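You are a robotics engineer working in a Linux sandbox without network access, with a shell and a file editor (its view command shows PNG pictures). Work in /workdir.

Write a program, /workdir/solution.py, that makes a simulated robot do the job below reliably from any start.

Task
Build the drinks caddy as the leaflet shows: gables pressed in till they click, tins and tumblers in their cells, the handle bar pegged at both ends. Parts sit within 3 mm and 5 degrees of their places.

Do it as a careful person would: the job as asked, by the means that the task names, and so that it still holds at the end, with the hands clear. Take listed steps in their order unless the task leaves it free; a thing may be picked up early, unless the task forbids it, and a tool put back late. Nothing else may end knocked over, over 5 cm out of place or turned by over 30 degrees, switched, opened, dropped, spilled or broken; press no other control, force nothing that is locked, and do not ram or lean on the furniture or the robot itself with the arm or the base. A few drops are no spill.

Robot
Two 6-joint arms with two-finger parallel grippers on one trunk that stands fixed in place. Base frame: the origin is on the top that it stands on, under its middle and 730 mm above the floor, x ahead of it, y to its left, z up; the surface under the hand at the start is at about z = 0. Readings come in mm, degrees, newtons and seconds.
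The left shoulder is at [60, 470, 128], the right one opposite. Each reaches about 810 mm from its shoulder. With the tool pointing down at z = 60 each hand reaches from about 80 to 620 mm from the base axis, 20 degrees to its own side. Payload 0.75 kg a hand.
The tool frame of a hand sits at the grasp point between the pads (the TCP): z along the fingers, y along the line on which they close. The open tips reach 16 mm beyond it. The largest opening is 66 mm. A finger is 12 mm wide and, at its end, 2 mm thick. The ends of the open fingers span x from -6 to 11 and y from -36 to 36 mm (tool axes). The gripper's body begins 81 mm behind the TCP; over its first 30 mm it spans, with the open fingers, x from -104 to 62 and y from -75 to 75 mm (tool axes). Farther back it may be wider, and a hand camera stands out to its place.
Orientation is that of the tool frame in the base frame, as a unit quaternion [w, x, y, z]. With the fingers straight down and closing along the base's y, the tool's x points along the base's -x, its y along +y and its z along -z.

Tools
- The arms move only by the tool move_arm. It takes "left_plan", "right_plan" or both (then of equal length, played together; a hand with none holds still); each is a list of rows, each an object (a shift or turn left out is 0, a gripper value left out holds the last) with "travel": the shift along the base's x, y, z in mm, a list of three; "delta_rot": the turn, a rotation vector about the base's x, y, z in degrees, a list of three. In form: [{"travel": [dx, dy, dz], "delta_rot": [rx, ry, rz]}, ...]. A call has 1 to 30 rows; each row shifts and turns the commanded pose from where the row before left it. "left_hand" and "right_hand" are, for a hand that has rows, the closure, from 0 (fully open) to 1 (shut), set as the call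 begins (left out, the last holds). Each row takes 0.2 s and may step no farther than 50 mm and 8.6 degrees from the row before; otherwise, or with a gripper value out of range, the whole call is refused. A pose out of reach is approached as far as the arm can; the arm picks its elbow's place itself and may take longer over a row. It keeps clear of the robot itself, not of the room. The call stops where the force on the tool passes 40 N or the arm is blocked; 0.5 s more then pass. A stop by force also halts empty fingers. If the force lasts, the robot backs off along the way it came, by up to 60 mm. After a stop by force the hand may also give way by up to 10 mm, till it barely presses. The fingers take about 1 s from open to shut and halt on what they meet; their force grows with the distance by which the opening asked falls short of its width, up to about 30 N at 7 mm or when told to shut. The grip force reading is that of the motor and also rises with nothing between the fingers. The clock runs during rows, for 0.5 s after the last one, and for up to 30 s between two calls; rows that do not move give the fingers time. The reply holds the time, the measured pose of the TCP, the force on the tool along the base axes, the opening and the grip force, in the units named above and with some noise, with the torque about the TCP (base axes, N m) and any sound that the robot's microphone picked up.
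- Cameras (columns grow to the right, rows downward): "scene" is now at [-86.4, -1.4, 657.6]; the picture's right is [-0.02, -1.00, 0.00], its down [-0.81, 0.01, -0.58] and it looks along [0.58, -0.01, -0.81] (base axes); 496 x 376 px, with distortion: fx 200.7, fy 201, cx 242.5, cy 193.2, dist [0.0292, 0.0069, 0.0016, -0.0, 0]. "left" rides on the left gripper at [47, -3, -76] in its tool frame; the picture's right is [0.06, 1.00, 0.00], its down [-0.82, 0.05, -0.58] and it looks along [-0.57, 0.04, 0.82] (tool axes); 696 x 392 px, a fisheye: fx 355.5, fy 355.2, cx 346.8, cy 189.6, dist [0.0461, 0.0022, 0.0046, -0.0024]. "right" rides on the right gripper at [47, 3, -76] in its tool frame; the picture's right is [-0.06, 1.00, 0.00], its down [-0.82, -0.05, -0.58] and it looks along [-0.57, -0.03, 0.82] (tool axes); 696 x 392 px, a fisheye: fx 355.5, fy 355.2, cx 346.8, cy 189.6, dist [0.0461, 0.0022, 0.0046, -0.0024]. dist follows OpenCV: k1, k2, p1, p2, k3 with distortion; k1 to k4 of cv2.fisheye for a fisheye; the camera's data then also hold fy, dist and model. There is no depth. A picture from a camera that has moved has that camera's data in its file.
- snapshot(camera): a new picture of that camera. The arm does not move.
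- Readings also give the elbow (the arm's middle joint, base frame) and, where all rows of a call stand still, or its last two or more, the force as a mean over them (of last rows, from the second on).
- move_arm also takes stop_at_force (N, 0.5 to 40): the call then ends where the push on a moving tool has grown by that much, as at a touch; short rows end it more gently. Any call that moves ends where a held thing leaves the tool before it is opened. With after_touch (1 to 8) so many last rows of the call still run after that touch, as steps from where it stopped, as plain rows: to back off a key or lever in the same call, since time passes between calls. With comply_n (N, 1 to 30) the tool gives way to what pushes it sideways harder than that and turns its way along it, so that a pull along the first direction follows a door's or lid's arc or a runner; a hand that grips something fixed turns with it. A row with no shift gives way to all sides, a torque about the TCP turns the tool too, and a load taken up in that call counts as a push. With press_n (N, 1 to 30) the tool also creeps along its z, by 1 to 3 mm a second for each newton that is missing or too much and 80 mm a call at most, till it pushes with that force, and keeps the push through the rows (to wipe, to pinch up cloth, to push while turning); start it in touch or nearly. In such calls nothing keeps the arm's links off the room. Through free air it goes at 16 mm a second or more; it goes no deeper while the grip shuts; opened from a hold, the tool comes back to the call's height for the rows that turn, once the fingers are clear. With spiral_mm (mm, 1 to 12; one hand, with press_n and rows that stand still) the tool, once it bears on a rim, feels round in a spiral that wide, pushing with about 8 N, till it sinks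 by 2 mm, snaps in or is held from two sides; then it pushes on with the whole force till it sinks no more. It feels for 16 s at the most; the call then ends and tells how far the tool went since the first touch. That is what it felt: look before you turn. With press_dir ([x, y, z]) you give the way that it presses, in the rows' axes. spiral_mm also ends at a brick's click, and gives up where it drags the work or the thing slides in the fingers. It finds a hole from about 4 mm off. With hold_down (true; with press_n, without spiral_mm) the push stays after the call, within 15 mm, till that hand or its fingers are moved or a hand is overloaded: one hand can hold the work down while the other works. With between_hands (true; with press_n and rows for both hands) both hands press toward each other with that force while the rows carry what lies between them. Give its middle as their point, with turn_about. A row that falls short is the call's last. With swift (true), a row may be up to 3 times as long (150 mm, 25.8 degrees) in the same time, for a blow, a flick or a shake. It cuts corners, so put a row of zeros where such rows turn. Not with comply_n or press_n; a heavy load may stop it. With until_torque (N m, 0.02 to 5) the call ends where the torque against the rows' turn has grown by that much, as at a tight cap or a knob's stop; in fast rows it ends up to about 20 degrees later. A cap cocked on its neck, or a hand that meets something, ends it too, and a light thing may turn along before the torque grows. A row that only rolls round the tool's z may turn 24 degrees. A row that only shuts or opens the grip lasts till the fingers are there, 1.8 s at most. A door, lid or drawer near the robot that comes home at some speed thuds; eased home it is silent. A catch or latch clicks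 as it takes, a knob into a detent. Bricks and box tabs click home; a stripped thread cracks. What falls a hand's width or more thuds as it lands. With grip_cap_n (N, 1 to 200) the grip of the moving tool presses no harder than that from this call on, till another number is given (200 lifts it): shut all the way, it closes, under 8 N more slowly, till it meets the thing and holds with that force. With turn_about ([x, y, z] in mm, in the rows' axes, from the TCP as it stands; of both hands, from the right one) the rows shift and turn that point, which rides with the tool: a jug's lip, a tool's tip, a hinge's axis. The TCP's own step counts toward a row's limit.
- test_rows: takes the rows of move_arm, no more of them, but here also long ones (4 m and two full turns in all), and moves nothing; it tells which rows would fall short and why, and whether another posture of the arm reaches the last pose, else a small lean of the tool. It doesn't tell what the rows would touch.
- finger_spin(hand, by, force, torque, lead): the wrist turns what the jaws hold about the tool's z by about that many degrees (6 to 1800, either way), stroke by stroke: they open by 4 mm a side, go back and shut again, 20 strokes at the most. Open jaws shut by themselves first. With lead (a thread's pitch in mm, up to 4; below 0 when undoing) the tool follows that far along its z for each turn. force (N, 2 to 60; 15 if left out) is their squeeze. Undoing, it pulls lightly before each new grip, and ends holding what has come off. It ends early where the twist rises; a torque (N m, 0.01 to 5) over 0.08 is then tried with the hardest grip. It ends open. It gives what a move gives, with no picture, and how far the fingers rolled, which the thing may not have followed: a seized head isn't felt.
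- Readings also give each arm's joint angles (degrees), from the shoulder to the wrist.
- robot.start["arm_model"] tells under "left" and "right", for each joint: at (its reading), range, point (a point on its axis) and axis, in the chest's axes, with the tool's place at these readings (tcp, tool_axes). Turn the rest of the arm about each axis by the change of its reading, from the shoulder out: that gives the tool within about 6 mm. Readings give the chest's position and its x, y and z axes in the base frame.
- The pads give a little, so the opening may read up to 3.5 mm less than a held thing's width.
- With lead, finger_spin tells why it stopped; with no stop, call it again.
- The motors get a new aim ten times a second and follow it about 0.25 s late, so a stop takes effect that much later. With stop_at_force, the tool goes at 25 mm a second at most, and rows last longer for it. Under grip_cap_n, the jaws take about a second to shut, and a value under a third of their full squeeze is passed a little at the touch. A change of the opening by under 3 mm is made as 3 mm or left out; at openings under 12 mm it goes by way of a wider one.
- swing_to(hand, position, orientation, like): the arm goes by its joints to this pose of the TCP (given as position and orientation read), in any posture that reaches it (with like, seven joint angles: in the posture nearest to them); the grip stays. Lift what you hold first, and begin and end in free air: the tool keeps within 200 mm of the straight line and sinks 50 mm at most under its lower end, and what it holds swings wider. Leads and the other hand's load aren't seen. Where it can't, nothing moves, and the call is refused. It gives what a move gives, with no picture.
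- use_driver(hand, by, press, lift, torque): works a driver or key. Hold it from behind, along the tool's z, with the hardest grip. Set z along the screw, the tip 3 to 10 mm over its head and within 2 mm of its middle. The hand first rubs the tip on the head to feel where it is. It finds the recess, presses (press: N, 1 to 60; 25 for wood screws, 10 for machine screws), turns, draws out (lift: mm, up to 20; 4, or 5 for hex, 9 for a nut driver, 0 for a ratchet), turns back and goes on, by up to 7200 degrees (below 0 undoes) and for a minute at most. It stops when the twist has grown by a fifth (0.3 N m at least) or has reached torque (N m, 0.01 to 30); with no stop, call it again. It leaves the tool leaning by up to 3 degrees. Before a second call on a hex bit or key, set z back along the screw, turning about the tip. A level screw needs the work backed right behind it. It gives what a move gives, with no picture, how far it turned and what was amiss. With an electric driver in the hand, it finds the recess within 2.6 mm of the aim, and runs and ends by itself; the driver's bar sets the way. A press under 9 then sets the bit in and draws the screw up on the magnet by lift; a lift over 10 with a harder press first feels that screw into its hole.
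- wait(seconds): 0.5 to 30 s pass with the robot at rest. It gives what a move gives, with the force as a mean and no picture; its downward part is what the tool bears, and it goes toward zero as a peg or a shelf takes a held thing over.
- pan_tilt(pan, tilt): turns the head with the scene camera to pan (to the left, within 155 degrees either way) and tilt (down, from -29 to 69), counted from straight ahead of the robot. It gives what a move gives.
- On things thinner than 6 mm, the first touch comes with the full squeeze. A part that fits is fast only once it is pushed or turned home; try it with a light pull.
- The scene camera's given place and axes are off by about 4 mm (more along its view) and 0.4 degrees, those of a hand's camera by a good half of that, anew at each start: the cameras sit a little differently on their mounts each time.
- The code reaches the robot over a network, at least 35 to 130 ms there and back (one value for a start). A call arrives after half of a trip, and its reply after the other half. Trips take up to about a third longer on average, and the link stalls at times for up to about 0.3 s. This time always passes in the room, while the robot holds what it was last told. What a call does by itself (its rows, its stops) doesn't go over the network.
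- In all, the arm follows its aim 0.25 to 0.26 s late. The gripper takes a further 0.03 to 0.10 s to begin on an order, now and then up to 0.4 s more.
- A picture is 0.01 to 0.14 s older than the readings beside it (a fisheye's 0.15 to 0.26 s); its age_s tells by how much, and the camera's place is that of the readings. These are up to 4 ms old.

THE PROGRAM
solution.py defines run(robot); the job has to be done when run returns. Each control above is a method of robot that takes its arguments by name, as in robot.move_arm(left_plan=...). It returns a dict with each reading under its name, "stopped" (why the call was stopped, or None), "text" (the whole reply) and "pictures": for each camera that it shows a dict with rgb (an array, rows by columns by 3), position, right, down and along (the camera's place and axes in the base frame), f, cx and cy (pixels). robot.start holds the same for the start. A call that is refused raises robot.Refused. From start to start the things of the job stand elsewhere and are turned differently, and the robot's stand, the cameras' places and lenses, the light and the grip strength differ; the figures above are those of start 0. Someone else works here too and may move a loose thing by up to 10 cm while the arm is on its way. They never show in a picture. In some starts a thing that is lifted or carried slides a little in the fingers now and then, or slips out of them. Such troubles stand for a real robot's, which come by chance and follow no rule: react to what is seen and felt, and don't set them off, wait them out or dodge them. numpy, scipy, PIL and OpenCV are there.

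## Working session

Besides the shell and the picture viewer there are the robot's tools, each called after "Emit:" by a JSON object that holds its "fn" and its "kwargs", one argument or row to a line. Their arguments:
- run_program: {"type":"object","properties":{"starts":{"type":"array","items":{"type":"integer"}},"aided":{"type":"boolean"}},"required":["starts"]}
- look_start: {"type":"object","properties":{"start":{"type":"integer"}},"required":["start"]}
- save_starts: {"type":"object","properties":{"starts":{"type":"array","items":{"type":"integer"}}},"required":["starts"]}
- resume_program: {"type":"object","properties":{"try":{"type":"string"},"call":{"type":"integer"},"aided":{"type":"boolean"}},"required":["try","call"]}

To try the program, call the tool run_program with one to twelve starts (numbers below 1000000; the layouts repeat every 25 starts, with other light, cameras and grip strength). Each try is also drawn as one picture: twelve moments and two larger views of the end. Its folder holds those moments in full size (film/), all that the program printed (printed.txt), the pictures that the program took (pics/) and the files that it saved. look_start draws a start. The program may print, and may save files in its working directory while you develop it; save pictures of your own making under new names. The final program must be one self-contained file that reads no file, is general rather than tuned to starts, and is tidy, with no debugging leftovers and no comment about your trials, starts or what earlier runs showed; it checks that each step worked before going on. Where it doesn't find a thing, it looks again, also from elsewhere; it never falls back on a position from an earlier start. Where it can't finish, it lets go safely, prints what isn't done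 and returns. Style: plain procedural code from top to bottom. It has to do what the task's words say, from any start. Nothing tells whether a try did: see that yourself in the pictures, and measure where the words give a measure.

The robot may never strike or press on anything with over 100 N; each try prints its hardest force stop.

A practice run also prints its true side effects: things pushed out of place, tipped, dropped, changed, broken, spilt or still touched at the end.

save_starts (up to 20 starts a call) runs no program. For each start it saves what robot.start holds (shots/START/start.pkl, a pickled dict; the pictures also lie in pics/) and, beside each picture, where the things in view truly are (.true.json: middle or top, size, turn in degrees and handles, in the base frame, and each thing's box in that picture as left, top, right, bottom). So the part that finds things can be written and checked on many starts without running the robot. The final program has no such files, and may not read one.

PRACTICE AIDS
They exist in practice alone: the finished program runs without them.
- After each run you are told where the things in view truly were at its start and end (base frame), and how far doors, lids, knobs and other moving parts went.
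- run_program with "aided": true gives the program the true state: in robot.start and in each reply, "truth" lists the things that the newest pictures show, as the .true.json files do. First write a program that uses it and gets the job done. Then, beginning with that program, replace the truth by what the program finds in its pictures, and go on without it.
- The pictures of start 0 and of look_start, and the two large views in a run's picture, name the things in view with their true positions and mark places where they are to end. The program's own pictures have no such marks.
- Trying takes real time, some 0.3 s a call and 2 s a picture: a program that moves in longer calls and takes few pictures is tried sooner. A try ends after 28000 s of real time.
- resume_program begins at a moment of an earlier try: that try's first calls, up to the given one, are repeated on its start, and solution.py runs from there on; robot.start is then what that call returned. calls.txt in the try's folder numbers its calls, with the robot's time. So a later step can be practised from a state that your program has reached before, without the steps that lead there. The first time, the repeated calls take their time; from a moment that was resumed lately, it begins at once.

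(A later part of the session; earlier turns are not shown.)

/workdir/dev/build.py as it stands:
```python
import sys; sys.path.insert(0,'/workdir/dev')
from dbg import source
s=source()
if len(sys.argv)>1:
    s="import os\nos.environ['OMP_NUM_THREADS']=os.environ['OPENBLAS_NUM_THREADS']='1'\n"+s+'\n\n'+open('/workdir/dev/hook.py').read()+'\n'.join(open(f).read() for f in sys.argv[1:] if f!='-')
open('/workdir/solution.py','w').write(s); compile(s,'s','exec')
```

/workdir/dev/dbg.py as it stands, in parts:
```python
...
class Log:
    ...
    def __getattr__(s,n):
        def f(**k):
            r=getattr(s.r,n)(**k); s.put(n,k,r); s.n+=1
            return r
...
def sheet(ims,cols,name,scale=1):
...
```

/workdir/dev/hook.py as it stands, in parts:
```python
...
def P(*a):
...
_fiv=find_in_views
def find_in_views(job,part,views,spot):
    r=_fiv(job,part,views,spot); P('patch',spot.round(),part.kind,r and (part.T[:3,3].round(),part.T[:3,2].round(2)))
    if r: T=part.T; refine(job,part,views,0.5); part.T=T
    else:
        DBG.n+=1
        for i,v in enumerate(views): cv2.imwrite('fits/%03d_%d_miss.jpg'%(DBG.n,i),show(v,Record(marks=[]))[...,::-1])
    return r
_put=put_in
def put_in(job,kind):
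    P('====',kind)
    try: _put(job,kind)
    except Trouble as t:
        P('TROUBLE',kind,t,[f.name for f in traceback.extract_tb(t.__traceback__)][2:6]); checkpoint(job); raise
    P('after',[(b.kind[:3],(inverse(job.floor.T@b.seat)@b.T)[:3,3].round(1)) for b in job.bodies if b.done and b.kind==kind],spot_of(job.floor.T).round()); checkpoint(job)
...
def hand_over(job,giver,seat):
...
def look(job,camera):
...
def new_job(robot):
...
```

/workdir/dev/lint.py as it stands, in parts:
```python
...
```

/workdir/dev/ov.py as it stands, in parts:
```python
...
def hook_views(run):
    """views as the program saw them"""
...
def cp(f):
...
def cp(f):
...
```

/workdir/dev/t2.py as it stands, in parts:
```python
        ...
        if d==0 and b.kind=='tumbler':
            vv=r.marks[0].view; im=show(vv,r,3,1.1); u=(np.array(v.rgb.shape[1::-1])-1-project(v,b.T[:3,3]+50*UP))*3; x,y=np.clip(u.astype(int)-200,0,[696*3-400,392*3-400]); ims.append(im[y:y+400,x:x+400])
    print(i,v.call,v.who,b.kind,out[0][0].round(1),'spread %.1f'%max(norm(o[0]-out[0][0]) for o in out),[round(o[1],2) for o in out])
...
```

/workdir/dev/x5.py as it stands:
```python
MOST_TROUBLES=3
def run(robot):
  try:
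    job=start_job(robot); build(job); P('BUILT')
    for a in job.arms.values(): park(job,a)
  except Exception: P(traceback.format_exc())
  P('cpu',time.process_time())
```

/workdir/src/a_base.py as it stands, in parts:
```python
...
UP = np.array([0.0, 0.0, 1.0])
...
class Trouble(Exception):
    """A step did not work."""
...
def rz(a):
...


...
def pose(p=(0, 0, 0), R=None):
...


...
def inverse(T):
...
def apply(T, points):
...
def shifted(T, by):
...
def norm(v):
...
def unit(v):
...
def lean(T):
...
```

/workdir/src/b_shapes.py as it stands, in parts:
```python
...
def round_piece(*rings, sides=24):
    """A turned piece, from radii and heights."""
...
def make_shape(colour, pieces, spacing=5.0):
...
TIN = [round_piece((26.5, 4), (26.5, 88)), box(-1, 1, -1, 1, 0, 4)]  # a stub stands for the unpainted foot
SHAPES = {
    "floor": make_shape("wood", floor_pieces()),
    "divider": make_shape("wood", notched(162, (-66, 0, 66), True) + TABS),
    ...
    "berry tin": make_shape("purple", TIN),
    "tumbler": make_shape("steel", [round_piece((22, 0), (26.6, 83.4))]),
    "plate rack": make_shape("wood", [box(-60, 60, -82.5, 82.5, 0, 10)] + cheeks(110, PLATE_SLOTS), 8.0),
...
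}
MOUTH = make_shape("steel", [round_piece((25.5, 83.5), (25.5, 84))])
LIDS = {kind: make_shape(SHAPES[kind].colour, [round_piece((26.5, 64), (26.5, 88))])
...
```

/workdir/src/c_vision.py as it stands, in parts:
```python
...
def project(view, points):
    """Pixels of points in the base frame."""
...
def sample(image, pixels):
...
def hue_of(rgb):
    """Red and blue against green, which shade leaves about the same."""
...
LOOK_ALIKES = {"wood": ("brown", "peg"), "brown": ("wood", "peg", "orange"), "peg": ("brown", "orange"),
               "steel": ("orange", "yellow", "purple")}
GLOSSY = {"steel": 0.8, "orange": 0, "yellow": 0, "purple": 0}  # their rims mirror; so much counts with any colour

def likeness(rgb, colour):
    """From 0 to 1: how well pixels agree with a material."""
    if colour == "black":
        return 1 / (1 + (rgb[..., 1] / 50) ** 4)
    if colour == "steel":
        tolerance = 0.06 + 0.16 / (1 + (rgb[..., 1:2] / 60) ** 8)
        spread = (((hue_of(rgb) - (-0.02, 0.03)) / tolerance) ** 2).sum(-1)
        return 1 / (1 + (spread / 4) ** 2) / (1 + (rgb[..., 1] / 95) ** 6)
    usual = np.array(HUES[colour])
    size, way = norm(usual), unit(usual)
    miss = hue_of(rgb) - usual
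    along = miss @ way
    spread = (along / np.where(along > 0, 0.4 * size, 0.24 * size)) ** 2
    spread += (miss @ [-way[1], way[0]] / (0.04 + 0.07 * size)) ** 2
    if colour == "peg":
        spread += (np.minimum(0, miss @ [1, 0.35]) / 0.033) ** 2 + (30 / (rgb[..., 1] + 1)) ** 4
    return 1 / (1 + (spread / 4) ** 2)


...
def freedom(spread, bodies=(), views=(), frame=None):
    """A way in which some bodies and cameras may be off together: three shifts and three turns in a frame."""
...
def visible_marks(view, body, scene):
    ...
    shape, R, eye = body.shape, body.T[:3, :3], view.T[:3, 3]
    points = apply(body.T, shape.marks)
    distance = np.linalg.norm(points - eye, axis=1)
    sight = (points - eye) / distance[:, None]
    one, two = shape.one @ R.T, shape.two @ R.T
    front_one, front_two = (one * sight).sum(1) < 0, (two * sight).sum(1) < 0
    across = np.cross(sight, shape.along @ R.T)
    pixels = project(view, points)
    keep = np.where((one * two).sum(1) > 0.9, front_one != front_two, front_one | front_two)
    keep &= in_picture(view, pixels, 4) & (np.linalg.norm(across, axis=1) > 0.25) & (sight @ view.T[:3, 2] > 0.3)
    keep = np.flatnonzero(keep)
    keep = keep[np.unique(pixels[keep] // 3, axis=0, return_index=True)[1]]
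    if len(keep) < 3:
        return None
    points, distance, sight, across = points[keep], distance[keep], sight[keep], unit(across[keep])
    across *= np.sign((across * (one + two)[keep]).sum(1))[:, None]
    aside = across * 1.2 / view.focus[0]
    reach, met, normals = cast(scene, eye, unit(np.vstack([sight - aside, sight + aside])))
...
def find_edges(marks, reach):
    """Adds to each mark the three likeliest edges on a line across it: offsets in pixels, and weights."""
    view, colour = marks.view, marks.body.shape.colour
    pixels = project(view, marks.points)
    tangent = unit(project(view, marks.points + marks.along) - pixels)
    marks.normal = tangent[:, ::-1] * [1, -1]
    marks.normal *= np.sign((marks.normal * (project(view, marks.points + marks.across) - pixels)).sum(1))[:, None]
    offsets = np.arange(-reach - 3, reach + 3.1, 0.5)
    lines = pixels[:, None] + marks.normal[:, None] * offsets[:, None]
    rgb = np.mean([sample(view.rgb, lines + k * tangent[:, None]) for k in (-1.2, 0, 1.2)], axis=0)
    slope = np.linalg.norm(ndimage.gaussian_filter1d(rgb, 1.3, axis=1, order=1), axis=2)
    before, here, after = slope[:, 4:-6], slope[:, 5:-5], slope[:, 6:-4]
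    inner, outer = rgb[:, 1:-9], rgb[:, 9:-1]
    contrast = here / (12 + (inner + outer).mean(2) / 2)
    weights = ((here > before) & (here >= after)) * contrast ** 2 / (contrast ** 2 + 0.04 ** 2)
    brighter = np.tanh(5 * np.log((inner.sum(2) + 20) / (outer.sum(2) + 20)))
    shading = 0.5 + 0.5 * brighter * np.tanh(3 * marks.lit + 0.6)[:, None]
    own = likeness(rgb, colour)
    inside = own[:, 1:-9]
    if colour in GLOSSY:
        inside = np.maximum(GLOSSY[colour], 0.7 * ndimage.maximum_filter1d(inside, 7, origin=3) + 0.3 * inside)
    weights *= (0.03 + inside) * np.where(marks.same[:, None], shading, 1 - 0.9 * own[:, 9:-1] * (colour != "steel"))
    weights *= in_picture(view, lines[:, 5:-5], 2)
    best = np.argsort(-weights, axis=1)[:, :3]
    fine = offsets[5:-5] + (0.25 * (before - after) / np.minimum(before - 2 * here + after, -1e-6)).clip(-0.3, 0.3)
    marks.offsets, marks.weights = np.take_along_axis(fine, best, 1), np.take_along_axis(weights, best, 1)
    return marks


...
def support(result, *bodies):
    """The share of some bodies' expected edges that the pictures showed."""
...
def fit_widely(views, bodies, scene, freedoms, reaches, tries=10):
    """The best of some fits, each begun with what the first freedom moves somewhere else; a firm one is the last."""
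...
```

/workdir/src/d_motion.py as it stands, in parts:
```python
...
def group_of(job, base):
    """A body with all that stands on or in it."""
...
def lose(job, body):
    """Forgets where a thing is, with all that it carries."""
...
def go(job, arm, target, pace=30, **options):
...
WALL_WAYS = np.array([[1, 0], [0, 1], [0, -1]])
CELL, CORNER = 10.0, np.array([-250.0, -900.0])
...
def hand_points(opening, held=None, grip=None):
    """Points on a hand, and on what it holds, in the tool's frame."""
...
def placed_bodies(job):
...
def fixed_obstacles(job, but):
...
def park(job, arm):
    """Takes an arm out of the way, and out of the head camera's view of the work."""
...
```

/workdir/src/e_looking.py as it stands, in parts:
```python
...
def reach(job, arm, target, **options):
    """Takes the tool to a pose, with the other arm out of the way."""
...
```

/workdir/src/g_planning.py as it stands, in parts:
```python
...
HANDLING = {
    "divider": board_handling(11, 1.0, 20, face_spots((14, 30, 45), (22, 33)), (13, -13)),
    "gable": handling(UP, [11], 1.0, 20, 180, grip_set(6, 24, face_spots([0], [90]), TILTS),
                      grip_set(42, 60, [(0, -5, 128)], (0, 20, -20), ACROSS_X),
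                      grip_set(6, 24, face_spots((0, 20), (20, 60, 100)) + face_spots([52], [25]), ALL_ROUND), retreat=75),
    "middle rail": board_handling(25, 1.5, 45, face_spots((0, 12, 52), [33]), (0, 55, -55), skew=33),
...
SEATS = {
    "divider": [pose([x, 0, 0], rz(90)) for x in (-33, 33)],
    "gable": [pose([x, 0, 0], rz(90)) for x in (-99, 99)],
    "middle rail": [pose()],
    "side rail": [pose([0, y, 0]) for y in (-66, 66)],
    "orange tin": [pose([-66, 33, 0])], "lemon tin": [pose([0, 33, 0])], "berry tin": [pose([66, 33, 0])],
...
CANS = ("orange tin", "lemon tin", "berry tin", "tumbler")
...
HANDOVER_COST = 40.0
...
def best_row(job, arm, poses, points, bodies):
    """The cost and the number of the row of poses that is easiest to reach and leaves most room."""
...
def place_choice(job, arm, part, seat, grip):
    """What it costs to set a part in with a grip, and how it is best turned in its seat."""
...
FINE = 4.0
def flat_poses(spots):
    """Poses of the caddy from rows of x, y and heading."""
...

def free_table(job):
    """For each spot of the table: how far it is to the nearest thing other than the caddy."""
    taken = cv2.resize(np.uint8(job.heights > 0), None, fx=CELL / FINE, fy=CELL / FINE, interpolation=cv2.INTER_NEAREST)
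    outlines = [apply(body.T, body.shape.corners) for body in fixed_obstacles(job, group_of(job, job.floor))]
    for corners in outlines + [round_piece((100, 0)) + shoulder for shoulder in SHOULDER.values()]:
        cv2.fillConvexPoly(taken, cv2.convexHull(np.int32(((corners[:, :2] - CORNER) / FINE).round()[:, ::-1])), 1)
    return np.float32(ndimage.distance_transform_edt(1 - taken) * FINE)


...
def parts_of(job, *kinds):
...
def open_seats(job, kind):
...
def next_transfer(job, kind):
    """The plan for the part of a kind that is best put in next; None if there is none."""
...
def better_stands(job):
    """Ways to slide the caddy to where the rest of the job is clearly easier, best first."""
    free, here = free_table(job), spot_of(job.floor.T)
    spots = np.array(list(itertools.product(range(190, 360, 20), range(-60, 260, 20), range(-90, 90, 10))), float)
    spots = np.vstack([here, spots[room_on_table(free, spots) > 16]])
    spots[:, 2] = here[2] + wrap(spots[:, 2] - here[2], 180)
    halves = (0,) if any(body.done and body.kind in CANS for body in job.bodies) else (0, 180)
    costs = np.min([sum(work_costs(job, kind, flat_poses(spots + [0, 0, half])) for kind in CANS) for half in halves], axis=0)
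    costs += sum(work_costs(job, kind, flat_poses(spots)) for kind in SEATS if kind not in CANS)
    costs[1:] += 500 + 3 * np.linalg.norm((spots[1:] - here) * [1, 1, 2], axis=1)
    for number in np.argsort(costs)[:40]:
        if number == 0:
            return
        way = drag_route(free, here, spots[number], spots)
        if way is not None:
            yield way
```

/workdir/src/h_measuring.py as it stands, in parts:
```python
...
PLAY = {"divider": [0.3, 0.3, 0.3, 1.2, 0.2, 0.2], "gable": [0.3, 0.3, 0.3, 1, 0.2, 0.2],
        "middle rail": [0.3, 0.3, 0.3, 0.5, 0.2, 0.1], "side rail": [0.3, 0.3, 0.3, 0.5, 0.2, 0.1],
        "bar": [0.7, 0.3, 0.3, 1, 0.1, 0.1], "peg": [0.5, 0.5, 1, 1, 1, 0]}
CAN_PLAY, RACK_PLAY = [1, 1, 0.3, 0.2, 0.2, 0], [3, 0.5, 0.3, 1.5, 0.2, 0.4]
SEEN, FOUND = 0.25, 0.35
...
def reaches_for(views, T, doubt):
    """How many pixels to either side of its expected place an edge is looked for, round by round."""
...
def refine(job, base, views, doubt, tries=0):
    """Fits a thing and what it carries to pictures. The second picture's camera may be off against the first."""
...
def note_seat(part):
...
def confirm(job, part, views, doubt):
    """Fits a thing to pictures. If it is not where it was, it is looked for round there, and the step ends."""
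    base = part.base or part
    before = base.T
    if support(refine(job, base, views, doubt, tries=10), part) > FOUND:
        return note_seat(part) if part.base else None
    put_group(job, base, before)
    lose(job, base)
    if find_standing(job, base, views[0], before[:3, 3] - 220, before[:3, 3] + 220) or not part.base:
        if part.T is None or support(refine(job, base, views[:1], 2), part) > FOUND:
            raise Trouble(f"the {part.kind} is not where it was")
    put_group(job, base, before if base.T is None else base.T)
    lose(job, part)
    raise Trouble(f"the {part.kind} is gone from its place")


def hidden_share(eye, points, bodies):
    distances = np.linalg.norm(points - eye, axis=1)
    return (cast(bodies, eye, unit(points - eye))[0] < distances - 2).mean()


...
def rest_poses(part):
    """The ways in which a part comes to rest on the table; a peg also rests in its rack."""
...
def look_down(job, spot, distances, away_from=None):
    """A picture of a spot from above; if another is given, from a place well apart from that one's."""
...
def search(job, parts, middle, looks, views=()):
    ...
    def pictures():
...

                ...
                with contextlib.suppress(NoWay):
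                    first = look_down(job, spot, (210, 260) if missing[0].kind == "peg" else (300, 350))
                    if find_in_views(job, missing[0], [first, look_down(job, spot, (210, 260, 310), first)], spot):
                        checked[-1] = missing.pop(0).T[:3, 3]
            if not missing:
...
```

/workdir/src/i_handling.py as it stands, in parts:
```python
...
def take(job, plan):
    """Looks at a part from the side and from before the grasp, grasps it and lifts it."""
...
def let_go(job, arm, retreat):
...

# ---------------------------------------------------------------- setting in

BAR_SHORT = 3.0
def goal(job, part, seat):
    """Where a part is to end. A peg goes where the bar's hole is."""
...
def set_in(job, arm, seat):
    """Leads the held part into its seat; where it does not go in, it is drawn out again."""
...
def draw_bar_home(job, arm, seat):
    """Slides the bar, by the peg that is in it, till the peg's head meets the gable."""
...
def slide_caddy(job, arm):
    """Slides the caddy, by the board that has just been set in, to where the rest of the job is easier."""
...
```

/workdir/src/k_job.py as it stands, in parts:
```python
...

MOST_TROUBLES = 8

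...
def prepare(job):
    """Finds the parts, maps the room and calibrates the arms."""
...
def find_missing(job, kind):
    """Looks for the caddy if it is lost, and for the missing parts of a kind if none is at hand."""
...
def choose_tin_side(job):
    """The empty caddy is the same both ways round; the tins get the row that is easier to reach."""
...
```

View /workdir/v/z.png

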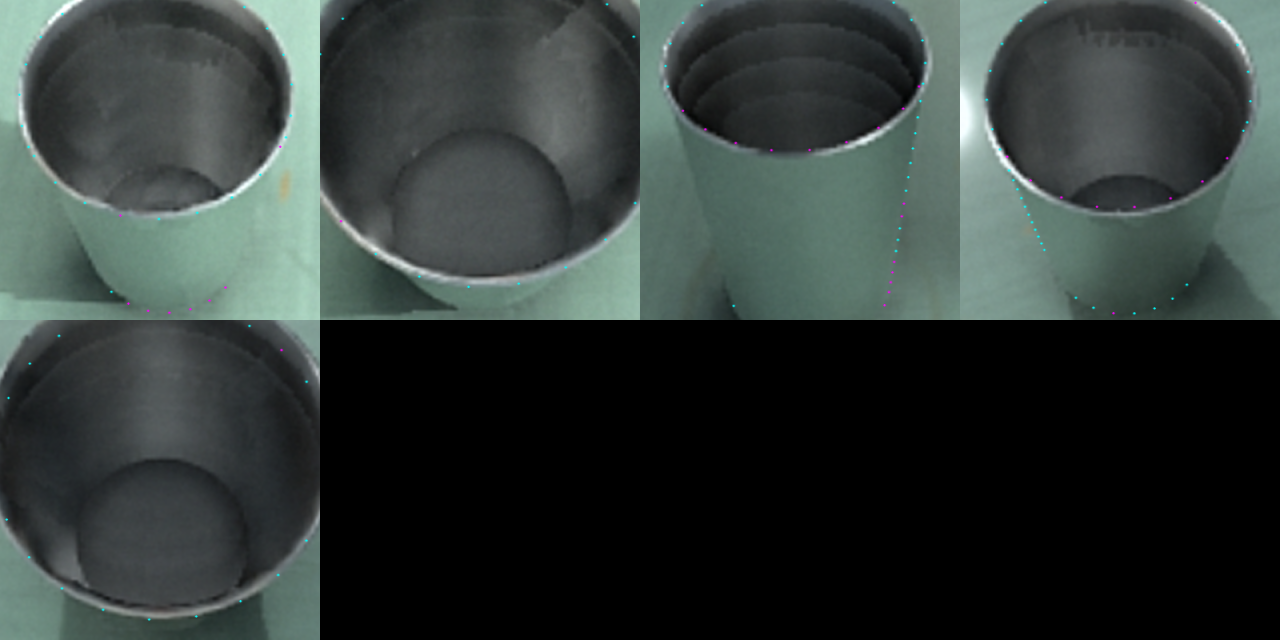

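```bash
cd /workdir && export OMP_NUM_THREADS=1 OPENBLAS_NUM_THREADS=1 && python - <<'E'
import sys; sys.path.insert(0,'dev'); from ed import *
sub('b','''make_shape("steel", [round_piece((22, 0), (26.6, 83.4))]),''','''make_shape("steel", [round_piece((22, 0), (25.8, 76))] + TUMBLER_RIM, 3.5),''')
sub('b','SHAPES = {\n','''TUMBLER_RIM = [np.array([rz(angle + side) @ [r, 0, z] for side in (0, 15) for r, z in RIM_SECTION]) for angle in range(0, 360, 15)]
SHAPES = {\n''')
sub('b','TIN = [','RIM_SECTION = ((24.4, 76), (25.8, 76), (25.0, 83.4), (26.7, 83.4))\nTIN = [')
E
sed -i 's/project(v,b.T\[:3,3\]+50\*UP))\*3/project(v,b.T[:3,3]+75*UP))*3/' dev/t2.py; python dev/t2.py | sed 's/np.float64//g' | grep tumbler
```

```text
48 134 look_from tumbler [ 2.   4.7 -2.5] spread 7.4 [(0.53), (0.51), (0.57), (0.51)]
49 136 take tumbler [0.  2.7 0.8] spread 2.2 [(0.55), (0.54), (0.56), (0.48)]
62 176 look_from tumbler [ 1.7  2.9 -4.7] spread 6.8 [(0.54), (0.56), (0.53), (0.54)]
63 179 look_from tumbler [-0.6  3.6  1.7] spread 4.9 [(0.53), (0.5), (0.56), (0.55)]
64 181 take tumbler [ 3.3 -0.5  0.6] spread 4.9 [(0.53), (0.53), (0.47), (0.65)]
```

View /workdir/v/z.png

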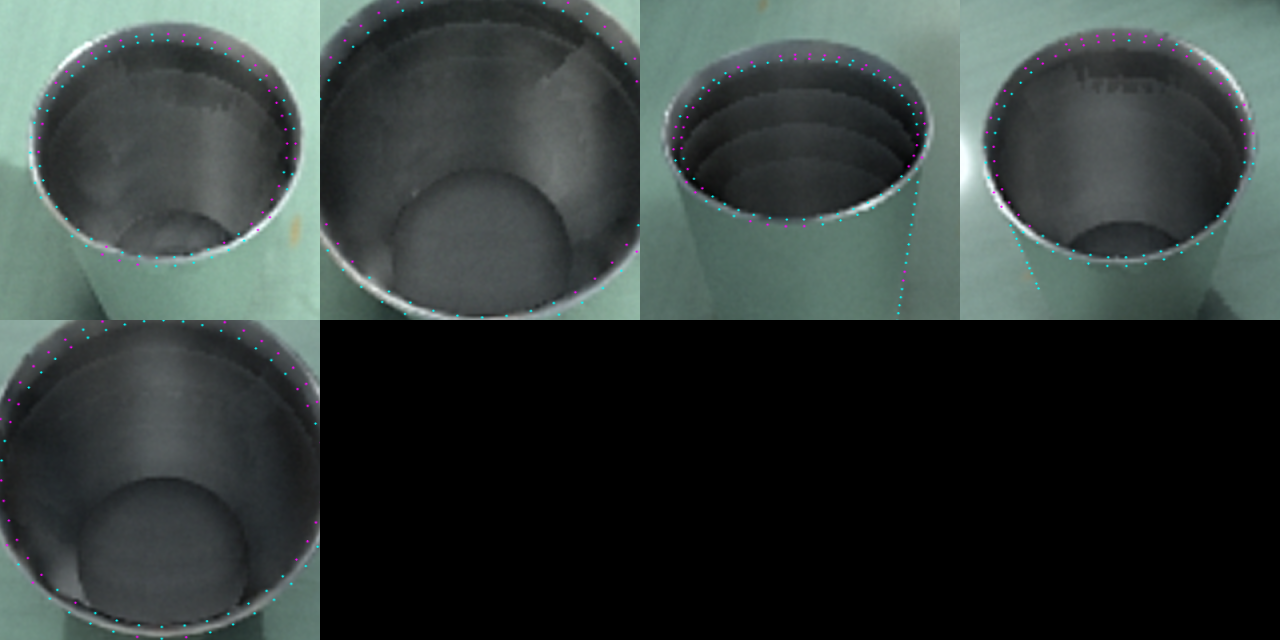

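```bash
cd /workdir && export OMP_NUM_THREADS=1 OPENBLAS_NUM_THREADS=1 && python - <<'E'
import sys; sys.path.insert(0,'dev'); from ed import *
sub('c','''    keep = np.where((one * two).sum(1) > 0.9, front_one != front_two, front_one | front_two)
''','''    outline_only = ((one * two).sum(1) > 0.9) | (shape.colour == "steel")
    keep = np.where(outline_only, front_one != front_two, front_one | front_two)
''')
E
python dev/t2.py | sed 's/np.float64//g' | grep tumbler
```

```text
48 134 look_from tumbler [-0.   7.2  4.5] spread 5.8 [(0.72), (0.65), (0.72), (0.72)]
49 136 take tumbler [-0.1  2.4 -4. ] spread 6.7 [(0.67), (0.68), (0.68), (0.47)]
62 176 look_from tumbler [1.7 5.6 1.8] spread 5.6 [(0.68), (0.66), (0.67), (0.54)]
63 179 look_from tumbler [-1.4  3.9 -4.5] spread 5.2 [(0.66), (0.75), (0.67), (0.73)]
64 181 take tumbler [ 2.9 -0.6 -4. ] spread 6.5 [(0.75), (0.7), (0.64), (0.66)]
```

View /workdir/v/z.png

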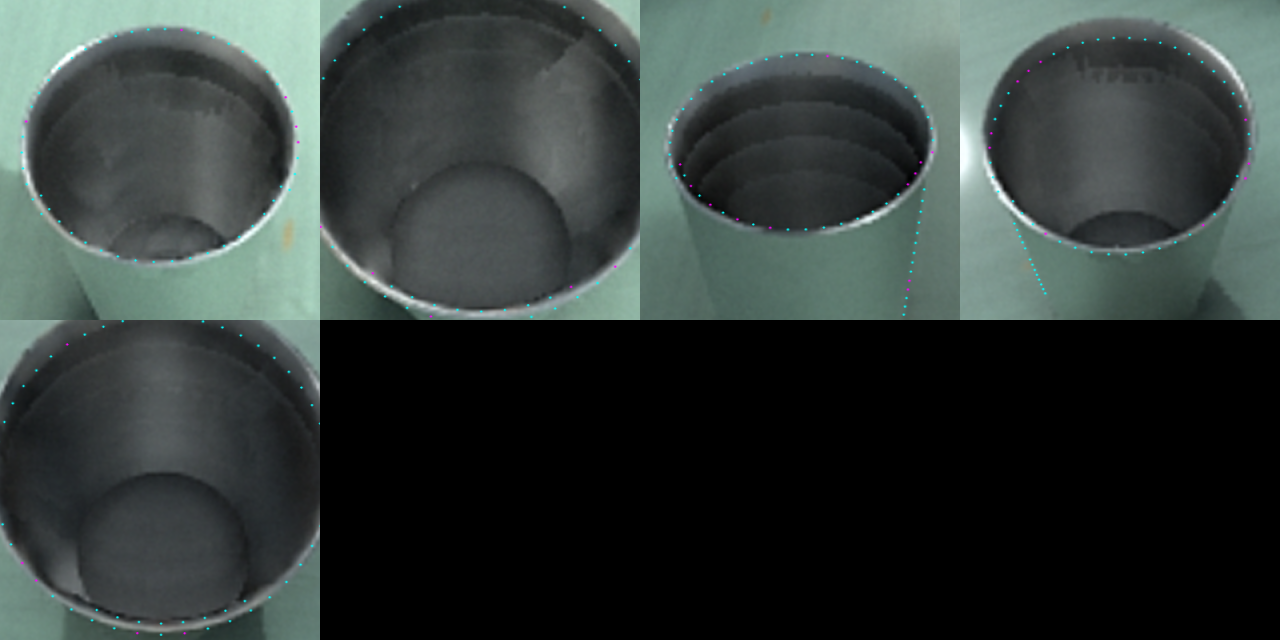

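```bash
cd /workdir && export OMP_NUM_THREADS=1 OPENBLAS_NUM_THREADS=1 && python - <<'E'
import sys; sys.path.insert(0,'dev'); from ed import *
cut('c','''    if colour == "steel":
        tolerance''','''    usual = np''','''    if colour == "dark steel":
        return likeness(rgb, "steel") / (1 + (rgb[..., 1] / 95) ** 6)
    if colour == "steel":
        tolerance = 0.06 + 0.16 / (1 + (rgb[..., 1:2] / 60) ** 8)
        return 1 / (1 + ((((hue_of(rgb) - (-0.02, 0.03)) / tolerance) ** 2).sum(-1) / 4) ** 2)
''')
sub('c','''"steel": ("orange", "yellow", "purple")}''','''"steel": ("orange", "yellow", "purple"), "dark steel": ("steel", "orange", "yellow", "purple")}''')
sub('b','MOUTH = make_shape("steel"','MOUTH = make_shape("dark steel"')
sub('c','''1 - 0.9 * own[:, 9:-1] * (colour != "steel"))''','''1 - (0.7 if colour == "steel" else 0.9) * own[:, 9:-1])''')
sub('c','GLOSSY = {"steel": 0.8','GLOSSY = {"steel": 0.6')
E
python dev/t2.py | sed 's/np.float64//g' | grep tumbler
```

```text
48 134 look_from tumbler [0.  7.2 4.5] spread 0.1 [(0.7), (0.7), (0.7), (0.68)]
49 136 take tumbler [0.1 2.9 5. ] spread 2.7 [(0.75), (0.68), (0.68), (0.68)]
62 176 look_from tumbler [1.6 9.6 4.3] spread 4.7 [(0.65), (0.65), (0.61), (0.65)]
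63 179 look_from tumbler [0.6 3.4 5.5] spread 9.0 [(0.71), (0.68), (0.7), (0.73)]
64 181 take tumbler [ 3.3 -0.6  5.7] spread 4.1 [(0.82), (0.82), (0.66), (0.67)]
```

View /workdir/v/z.png

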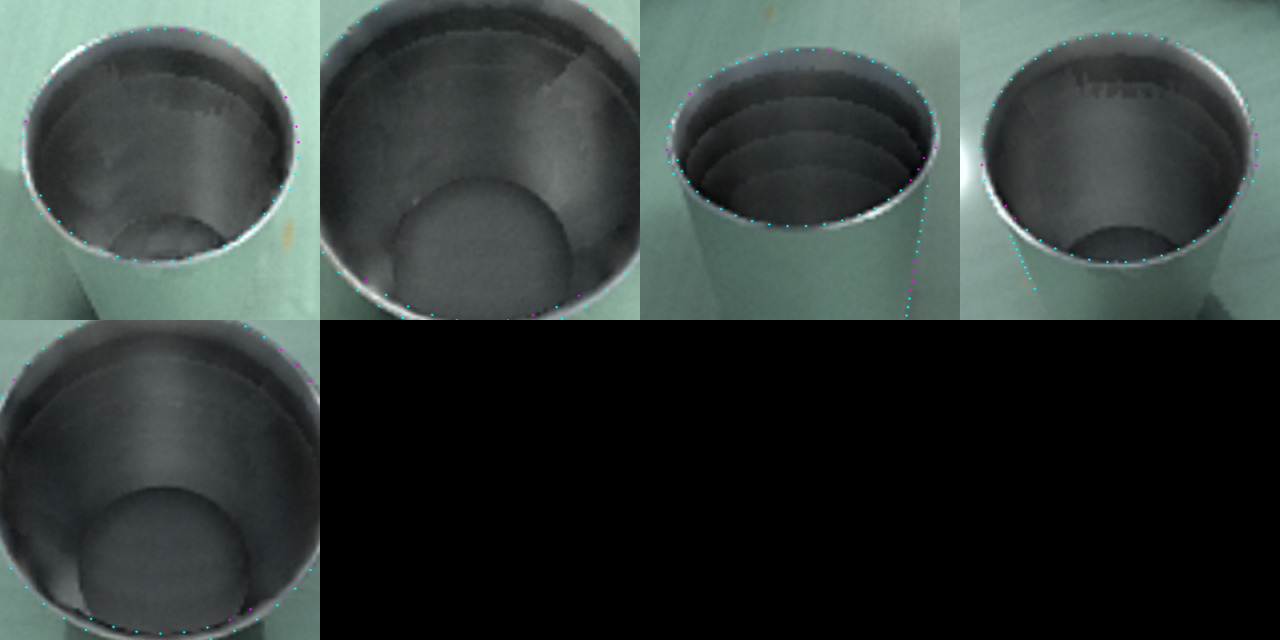

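```bash
cd /workdir && export OMP_NUM_THREADS=1 OPENBLAS_NUM_THREADS=1 && cat > dev/t3.py <<'E'
import sys; sys.path.insert(0,'/workdir/dev')
from ov import *
V=hook_views('/workdir/runs/027_start40'); ims=[]
for call,c in ((163,'440'),(208,'485')):
    v=[v for v in V if v.call==call][0]; job=cp('027/cp_'+c)
    for b,(k,T) in zip(job.bodies,v.k['bodies']): b.T=T
    r=refine(job,job.floor,[v],3,10)
    t=min(parts_of(job,'tumbler'),key=lambda b:1e9 if b.T is None else norm(b.T[:3,3]-v.T[:3,3]))
    print((inverse(job.floor.T)@t.T)[:3,3], support(r,t))
    c=job.floor.T@pose((inverse(job.floor.T)@t.T)[:3,3]*[1,1,0]+83.4*UP)
    w=unit((v.T[:3,3]-c[:3,3])*[1,1,0]); s=np.cross(UP,w)
    a,b=np.meshgrid(np.arange(-32,32,.1),np.arange(-32,32,.1))
    im=sample(v.rgb,project(v,c[:3,3]+a[...,None]*s+b[...,None]*w)).clip(0,255).astype(np.uint8)
    for R in (25,27): 
        for ang in range(0,360,6): cv2.circle(im,(int(320+R*10*math.cos(math.radians(ang))),int(320+R*10*math.sin(math.radians(ang)))),1,(255,0,0),-1)
    ims.append(im)
sheet(ims,2,'z',1)
E
python dev/t3.py
```

```text
[  0.7  -33.44   0.32] 0.6842105263157895
[-66.11 -32.92   0.55] 0.711864406779661
```

View /workdir/v/z.png

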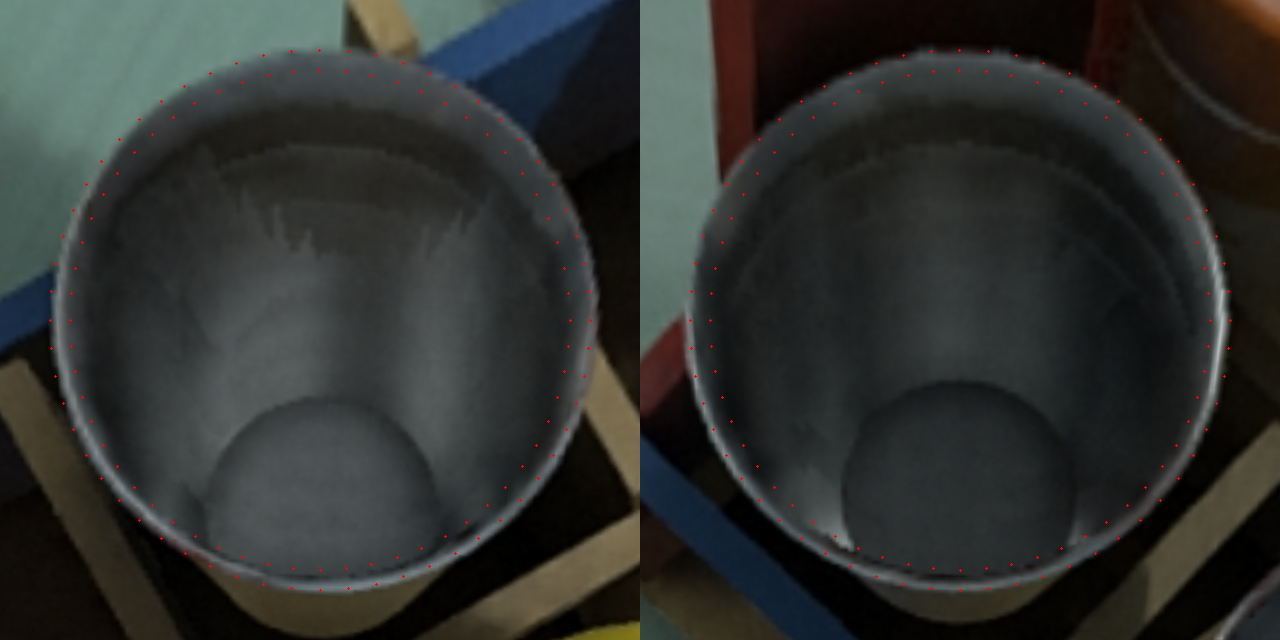

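```bash
cd /workdir && export OMP_NUM_THREADS=1 OPENBLAS_NUM_THREADS=1 && python - <<'E'
import sys; sys.path.insert(0,'dev'); from ed import *
sub('b','RIM_SECTION = ((24.4, 76), (25.8, 76), (25.0, 83.4), (26.7, 83.4))','RIM_SECTION = ((25.0, 76), (25.9, 76), (25.9, 83.4), (27.2, 83.4))')
sub('b','round_piece((22, 0), (25.8, 76))','round_piece((22, 0), (25.9, 76))')
E
python dev/t2.py | sed 's/np.float64//g' | grep tumbler
python - <<'E'
import sys; sys.path.insert(0,'/workdir/dev'); from ed import *
sub('h','''    if support(refine(job, base, views, doubt, tries=10), part) > FOUND:
        return note_seat(part) if part.base else None
''','''    judged = group_of(job, part)
    if support(refine(job, base, views, doubt, tries=10), *judged) > FOUND:
        return note_seat(part) if part.base else None
''')
sub('h','''support(refine(job, base, views[:1], 2), part) > FOUND''','''support(refine(job, base, views[:1], 2), *judged) > FOUND''')
sub('h','''def hidden_share(''','''def check_seats(job, parts, views):
    """Measures parts that stand loose in the caddy; one that is off its seat is to be set in again."""
    confirm(job, job.floor, views, 3)
    for part in parts:
        freedoms = [freedom(2.5 * np.array(PLAY.get(part.kind, CAN_PLAY)), [part])]
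        freedoms += [freedom([1, 1, 1, 0.3, 0.3, 0.3], views=[view], frame=job.floor.T) for view in views[1:]]
        result = fit_widely(views, group_of(job, job.floor), placed_bodies(job), freedoms, reaches_for(views, part.T, 3))
        off = inverse(job.floor.T @ part.seat) @ part.T
        if support(result, part) < SEEN:
            lose(job, part)
            raise Trouble(f"the {part.kind} is gone from the caddy")
        if norm(off[:3, 3]) > 2.4 or lean(off) > 4:
            part.base, part.done = None, False
            raise Trouble(f"the {part.kind} is off its place")


def hidden_share(''')
sub('h','''def find_in_views(''','''def look_twice(job, spot, distances):
    first = look_down(job, spot, distances)
    return [first, look_down(job, spot, distances + (distances[-1] + 50,), first)]


def find_in_views(''')
sub('h','''                    first = look_down(job, spot, (210, 260) if missing[0].kind == "peg" else (300, 350))
                    if find_in_views(job, missing[0], [first, look_down(job, spot, (210, 260, 310), first)], spot):
''','''                    close = look_twice(job, spot, (210, 260) if missing[0].kind == "peg" else (280, 330))
                    if find_in_views(job, missing[0], close, spot):
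''')
sub('i','''# ---------------------------------------------------------------- setting in
''','''def set_aside(job, arm):
    """Lays the held part on a free spot of the table and lets go of it."""
    part, random = arm.holds, np.random.default_rng(6)
    as_held = pose(-(part.shape.corners @ part.T[2, :3]).min() * UP, part.T[:3, :3])
    spots = random.uniform([150, -450, -180], [550, 450, 180], (4000, 3))
    bodies, points = fixed_obstacles(job, [part]), hand_points(arm.opening + 8)
    choices = []
    for lying in rest_poses(part)[:3] + [as_held]:
        places = flat_poses(spots) @ pose(-12 * UP) @ lying
        outlines = places[:, None, :2, 3] + part.shape.marks[::5] @ np.swapaxes(places[:, :2, :3], -1, -2)
        roomy = sample(free_table(job, [part]), (outlines - CORNER)[..., ::-1] / FINE).min(1)
        tools = places[np.argsort(-roomy)[:300]] @ arm.grip
        cost, row = best_row(job, arm, np.stack([pose(60 * UP) @ tools, tools, tools @ pose(-50 * UP)], 1), points, bodies)
        choices.append((cost + 100 * (lying is as_held), tools[row]))
    cost, target = min(choices, key=lambda choice: choice[0])
    if cost == np.inf:
        raise Trouble(f"there is no room to lay the {part.kind} down")
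    reach(job, arm, shifted(target, 60 * UP))
    for height, pace in ((10, 10), (0, 4)):
        go(job, arm, shifted(target, height * UP), pace, free=False)
    let_go(job, arm, 50)


# ---------------------------------------------------------------- setting in
''')
sub('g','''def free_table(job):
    """For each spot of the table: how far it is to the nearest thing other than the caddy."""''','''def free_table(job, but):
    """For each spot of the table: how far it is to the nearest thing, but for some."""''')
sub('g','fixed_obstacles(job, group_of(job, job.floor))]\n    for corners','fixed_obstacles(job, but)]\n    for corners')
sub('g','free_table(job), spot_of','free_table(job, group_of(job, job.floor)), spot_of')
sub('g','''    return np.float32(ndimage.distance''','''    spots = np.moveaxis(np.indices(taken.shape), 0, -1) * FINE + CORNER
    taken |= (spots[..., 0] < 0) | (spots @ WALL_WAYS.T > job.walls).any(-1)
    return np.float32(ndimage.distance''')
cut('k','def put_in(',None,'''def holder(job):
    return next((arm for arm in job.arms.values() if arm.holds), None)


def put_in(job, kind):
    """Puts one more part of a kind into the caddy, beginning with the one in hand if there is one."""
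    find_missing(job, kind)
    if not holder(job):
        if kind in CANS and not any(can.done for can in parts_of(job, *CANS)):
            choose_tin_side(job)
        job.plan = next_transfer(job, kind)
        if job.plan is None:
            raise Trouble(f"no arm can get at the {kind}")
        take(job, job.plan)
    arm, part, seat = holder(job), job.plan.part, job.plan.seat
    for _ in range(4):
        place = place_choice(job, arm, part, seat, arm.grip)
        if arm.hold is HANDLING[kind].sets[0] and place.cost < 2 * HANDOVER_COST:
            break
        arm = hand_over(job, arm, seat)
    else:
        raise Trouble(f"no arm can take the {kind} to its place")
    set_in(job, arm, seat @ place.turn)
    if kind == "peg" and len(open_seats(job, kind)) > 1:
        draw_bar_home(job, arm, seat @ place.turn)
    part.done, part.base = True, job.floor
    part.seat = inverse(job.floor.T) @ (part.T if kind == "bar" else goal(job, part, seat @ place.turn))
    if kind == "divider" and not job.slid:
        job.slid = slide_caddy(job, arm)
    let_go(job, arm, HANDLING[kind].retreat)
    check_seats(job, [part] if kind in CANS else [], [look(job, arm.hand)])


def review(job, *kinds):
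    """Looks into the caddy from two sides and checks the parts of some kinds."""
    check_seats(job, parts_of(job, *kinds), look_twice(job, apply(job.floor.T, 70 * UP), (230, 280)))


def next_kind(job):
    return next((kind for kind in SEATS if open_seats(job, kind)), None)


def build(job):
    """Puts the parts in, in the leaflet's order. After a trouble it goes on from where things are."""
    troubles = dict.fromkeys([*SEATS, None], 0)
    while True:
        kind = next_kind(job)
        try:
            if kind is None:
                return review(job, "peg")
            if holder(job) and troubles[kind] % 4 == 3:
                set_aside(job, holder(job))
            if kind == "bar" and not holder(job):
                review(job, *CANS)
            put_in(job, kind)
        except (Trouble, job.robot.Refused) as trouble:
            troubles[kind] += 1
            if troubles[kind] > MOST_TROUBLES:
                raise
            print(f"Trying again: {trouble}.")


def leave(job):
    """Lays down what the hands hold and takes them away."""
    for arm in job.arms.values():
        with contextlib.suppress(Trouble, job.robot.Refused):
            if arm.holds:
                set_aside(job, arm)
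    for arm in job.arms.values():
        with contextlib.suppress(Trouble, job.robot.Refused):
            park(job, arm)


def run(robot):
    job = new_job(robot)
    try:
        prepare(job)
        build(job)
        print("The caddy is built.")
    except (Trouble, robot.Refused) as trouble:
        left = [f"{len(open_seats(job, kind))} x {kind}" for kind in SEATS if open_seats(job, kind)]
        print(f"Giving up: {trouble}. Not done: {', '.join(left) or 'the last check'}.")
    leave(job)
''')
sub('k','MOST_TROUBLES = 8','MOST_TROUBLES = 12')
E
cat >> dev/hook.py <<'E'
def true_state(job):
    th=job.robot.last.get('truth')
    if not th: return
    if isinstance(th,dict): th=sum(th.values(),[])
    fl=[t for t in th if 'caddy' in t['name']]
    P('TRUTH',{t['name'][:9]+str(i):t['centre'] for i,t in enumerate(th) if fl and norm(np.array(t['centre'][:2])-fl[0]['centre'][:2])<140},[t['yaw'] for t in fl])
_cs=check_seats
def check_seats(job,parts,views):
    try: _cs(job,parts,views)
    finally:
        if parts and job.floor.T is not None: P('seats',[(b.kind[:3],b.T is not None and (inverse(job.floor.T)@b.T-b.seat)[:3,3].round(1)) for b in parts])
E
sed -i "s/r=getattr(s.r,n)(\*\*k); s.put/r=s.last=getattr(s.r,n)(**k); s.put/" dev/dbg.py
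sed -i "s/    P('after',.*/    P('after',spot_of(job.floor.T).round()); checkpoint(job)/" dev/hook.py
echo /workdir/runs/027_start40/cp_485.pkl > dev/resume.txt; python dev/build.py dev/x5.py; python dev/lint.py x
```

```text
48 134 look_from tumbler [0.8 4.  0.3] spread 0.2 [(0.76), (0.75), (0.76), (0.75)]
49 136 take tumbler [0.1 2.  2.7] spread 2.4 [(0.79), (0.75), (0.79), (0.75)]
62 176 look_from tumbler [1.7 5.4 1. ] spread 0.1 [(0.71), (0.71), (0.71), (0.71)]
63 179 look_from tumbler [-1.5  3.8  2.4] spread 0.0 [(0.76), (0.75), (0.76), (0.76)]
64 181 take tumbler [ 2.6 -0.6  3.5] spread 1.5 [(0.83), (0.83), (0.82), (0.83)]
unused ['FINGER', 'FINGERTIP', 'RIM_SECTION', 'angle', 'true_state']
long [253, 974, 976, 1044, 1603, 1671, 1826, 2054, 2322, 2333, 2334, 2361, 2368, 2392, 2406, 2409, 2415, 2420]
```

Emit:
{"fn": "resume_program", "kwargs": {
  "try": "027_start40",
  "call": 485
}}

```text
start 40: the program ran to its end; ended at 1131 s after 85 calls; force stops 0; side effects: none; picture: runs/028_start40/film.png
truly, at the start (base frame, mm): caddy floor middle [224.0, 25.0, 6.0], turned -4.0 degrees; divider middle [252.0, 248.0, 41.0], turned -110.0 degrees; side rail middle [152.0, -266.0, 35.0], turned -74.0 degrees; handle peg middle [278.0, -199.0, 40.0], turned 106.0 degrees; divider middle [237.0, 205.0, 41.0], turned -110.0 degrees; side rail middle [195.0, -254.0, 35.0], turned -74.0 degrees; handle peg middle [295.0, -257.0, 40.0], turned 106.0 degrees; middle rail middle [239.0, -241.0, 35.0], turned -74.0 degrees; handle bar middle [485.0, 25.0, 8.0], turned -86.0 degrees; orange powder tin middle [496.0, 292.0, 44.0], turned 3.0 degrees; steel tumbler middle [408.0, -73.0, 42.0], turned -168.0 degrees; lemon powder tin middle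 [404.0, 159.0, 44.0], turned 118.0 degrees; steel tumbler middle [435.0, -210.0, 42.0], turned -94.0 degrees; berry powder tin middle [453.0, 408.0, 44.0], turned -135.0 degrees; steel tumbler middle [567.0, -328.0, 42.0], turned -70.0 degrees; gable middle [283.0, 332.0, 89.0], turned -110.0 degrees
truly, at the end (base frame, mm): caddy floor middle [215.0, 27.0, 6.0], turned 60.0 degrees; divider middle [231.0, 56.0, 32.0], turned 59.0 degrees; side rail middle [158.0, 61.0, 37.0], turned -120.0 degrees; handle peg middle [278.0, -199.0, 40.0], turned 106.0 degrees; divider middle [198.0, -1.0, 32.0], turned -120.0 degrees; side rail middle [272.0, -6.0, 37.0], turned -121.0 degrees; handle peg middle [295.0, -257.0, 40.0], turned 106.0 degrees; middle rail middle [215.0, 27.0, 37.0], turned -121.0 degrees; handle bar middle [485.0, 25.0, 8.0], turned -86.0 degrees; orange powder tin middle [152.0, -15.0, 56.0], turned -48.0 degrees; steel tumbler middle [209.0, -47.0, 54.0], turned -160.0 degrees; lemon powder tin middle [187.0, 44.0, 56.0], turned 97.0 degrees; steel tumbler middle [243.0, 11.0, 54.0], turned -65.0 degrees; berry powder tin middle [218.0, 100.0, 56.0], turned -163.0 degrees; steel tumbler middle [275.0, 67.0, 54.0], turned 41.0 degrees; gable middle [265.0, 113.0, 80.0], turned -120.0 degrees
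Trying again: the bar is not where it was.
Trying again: the bar is not where it was.
Trying again: the fingers did not get the bar.
```

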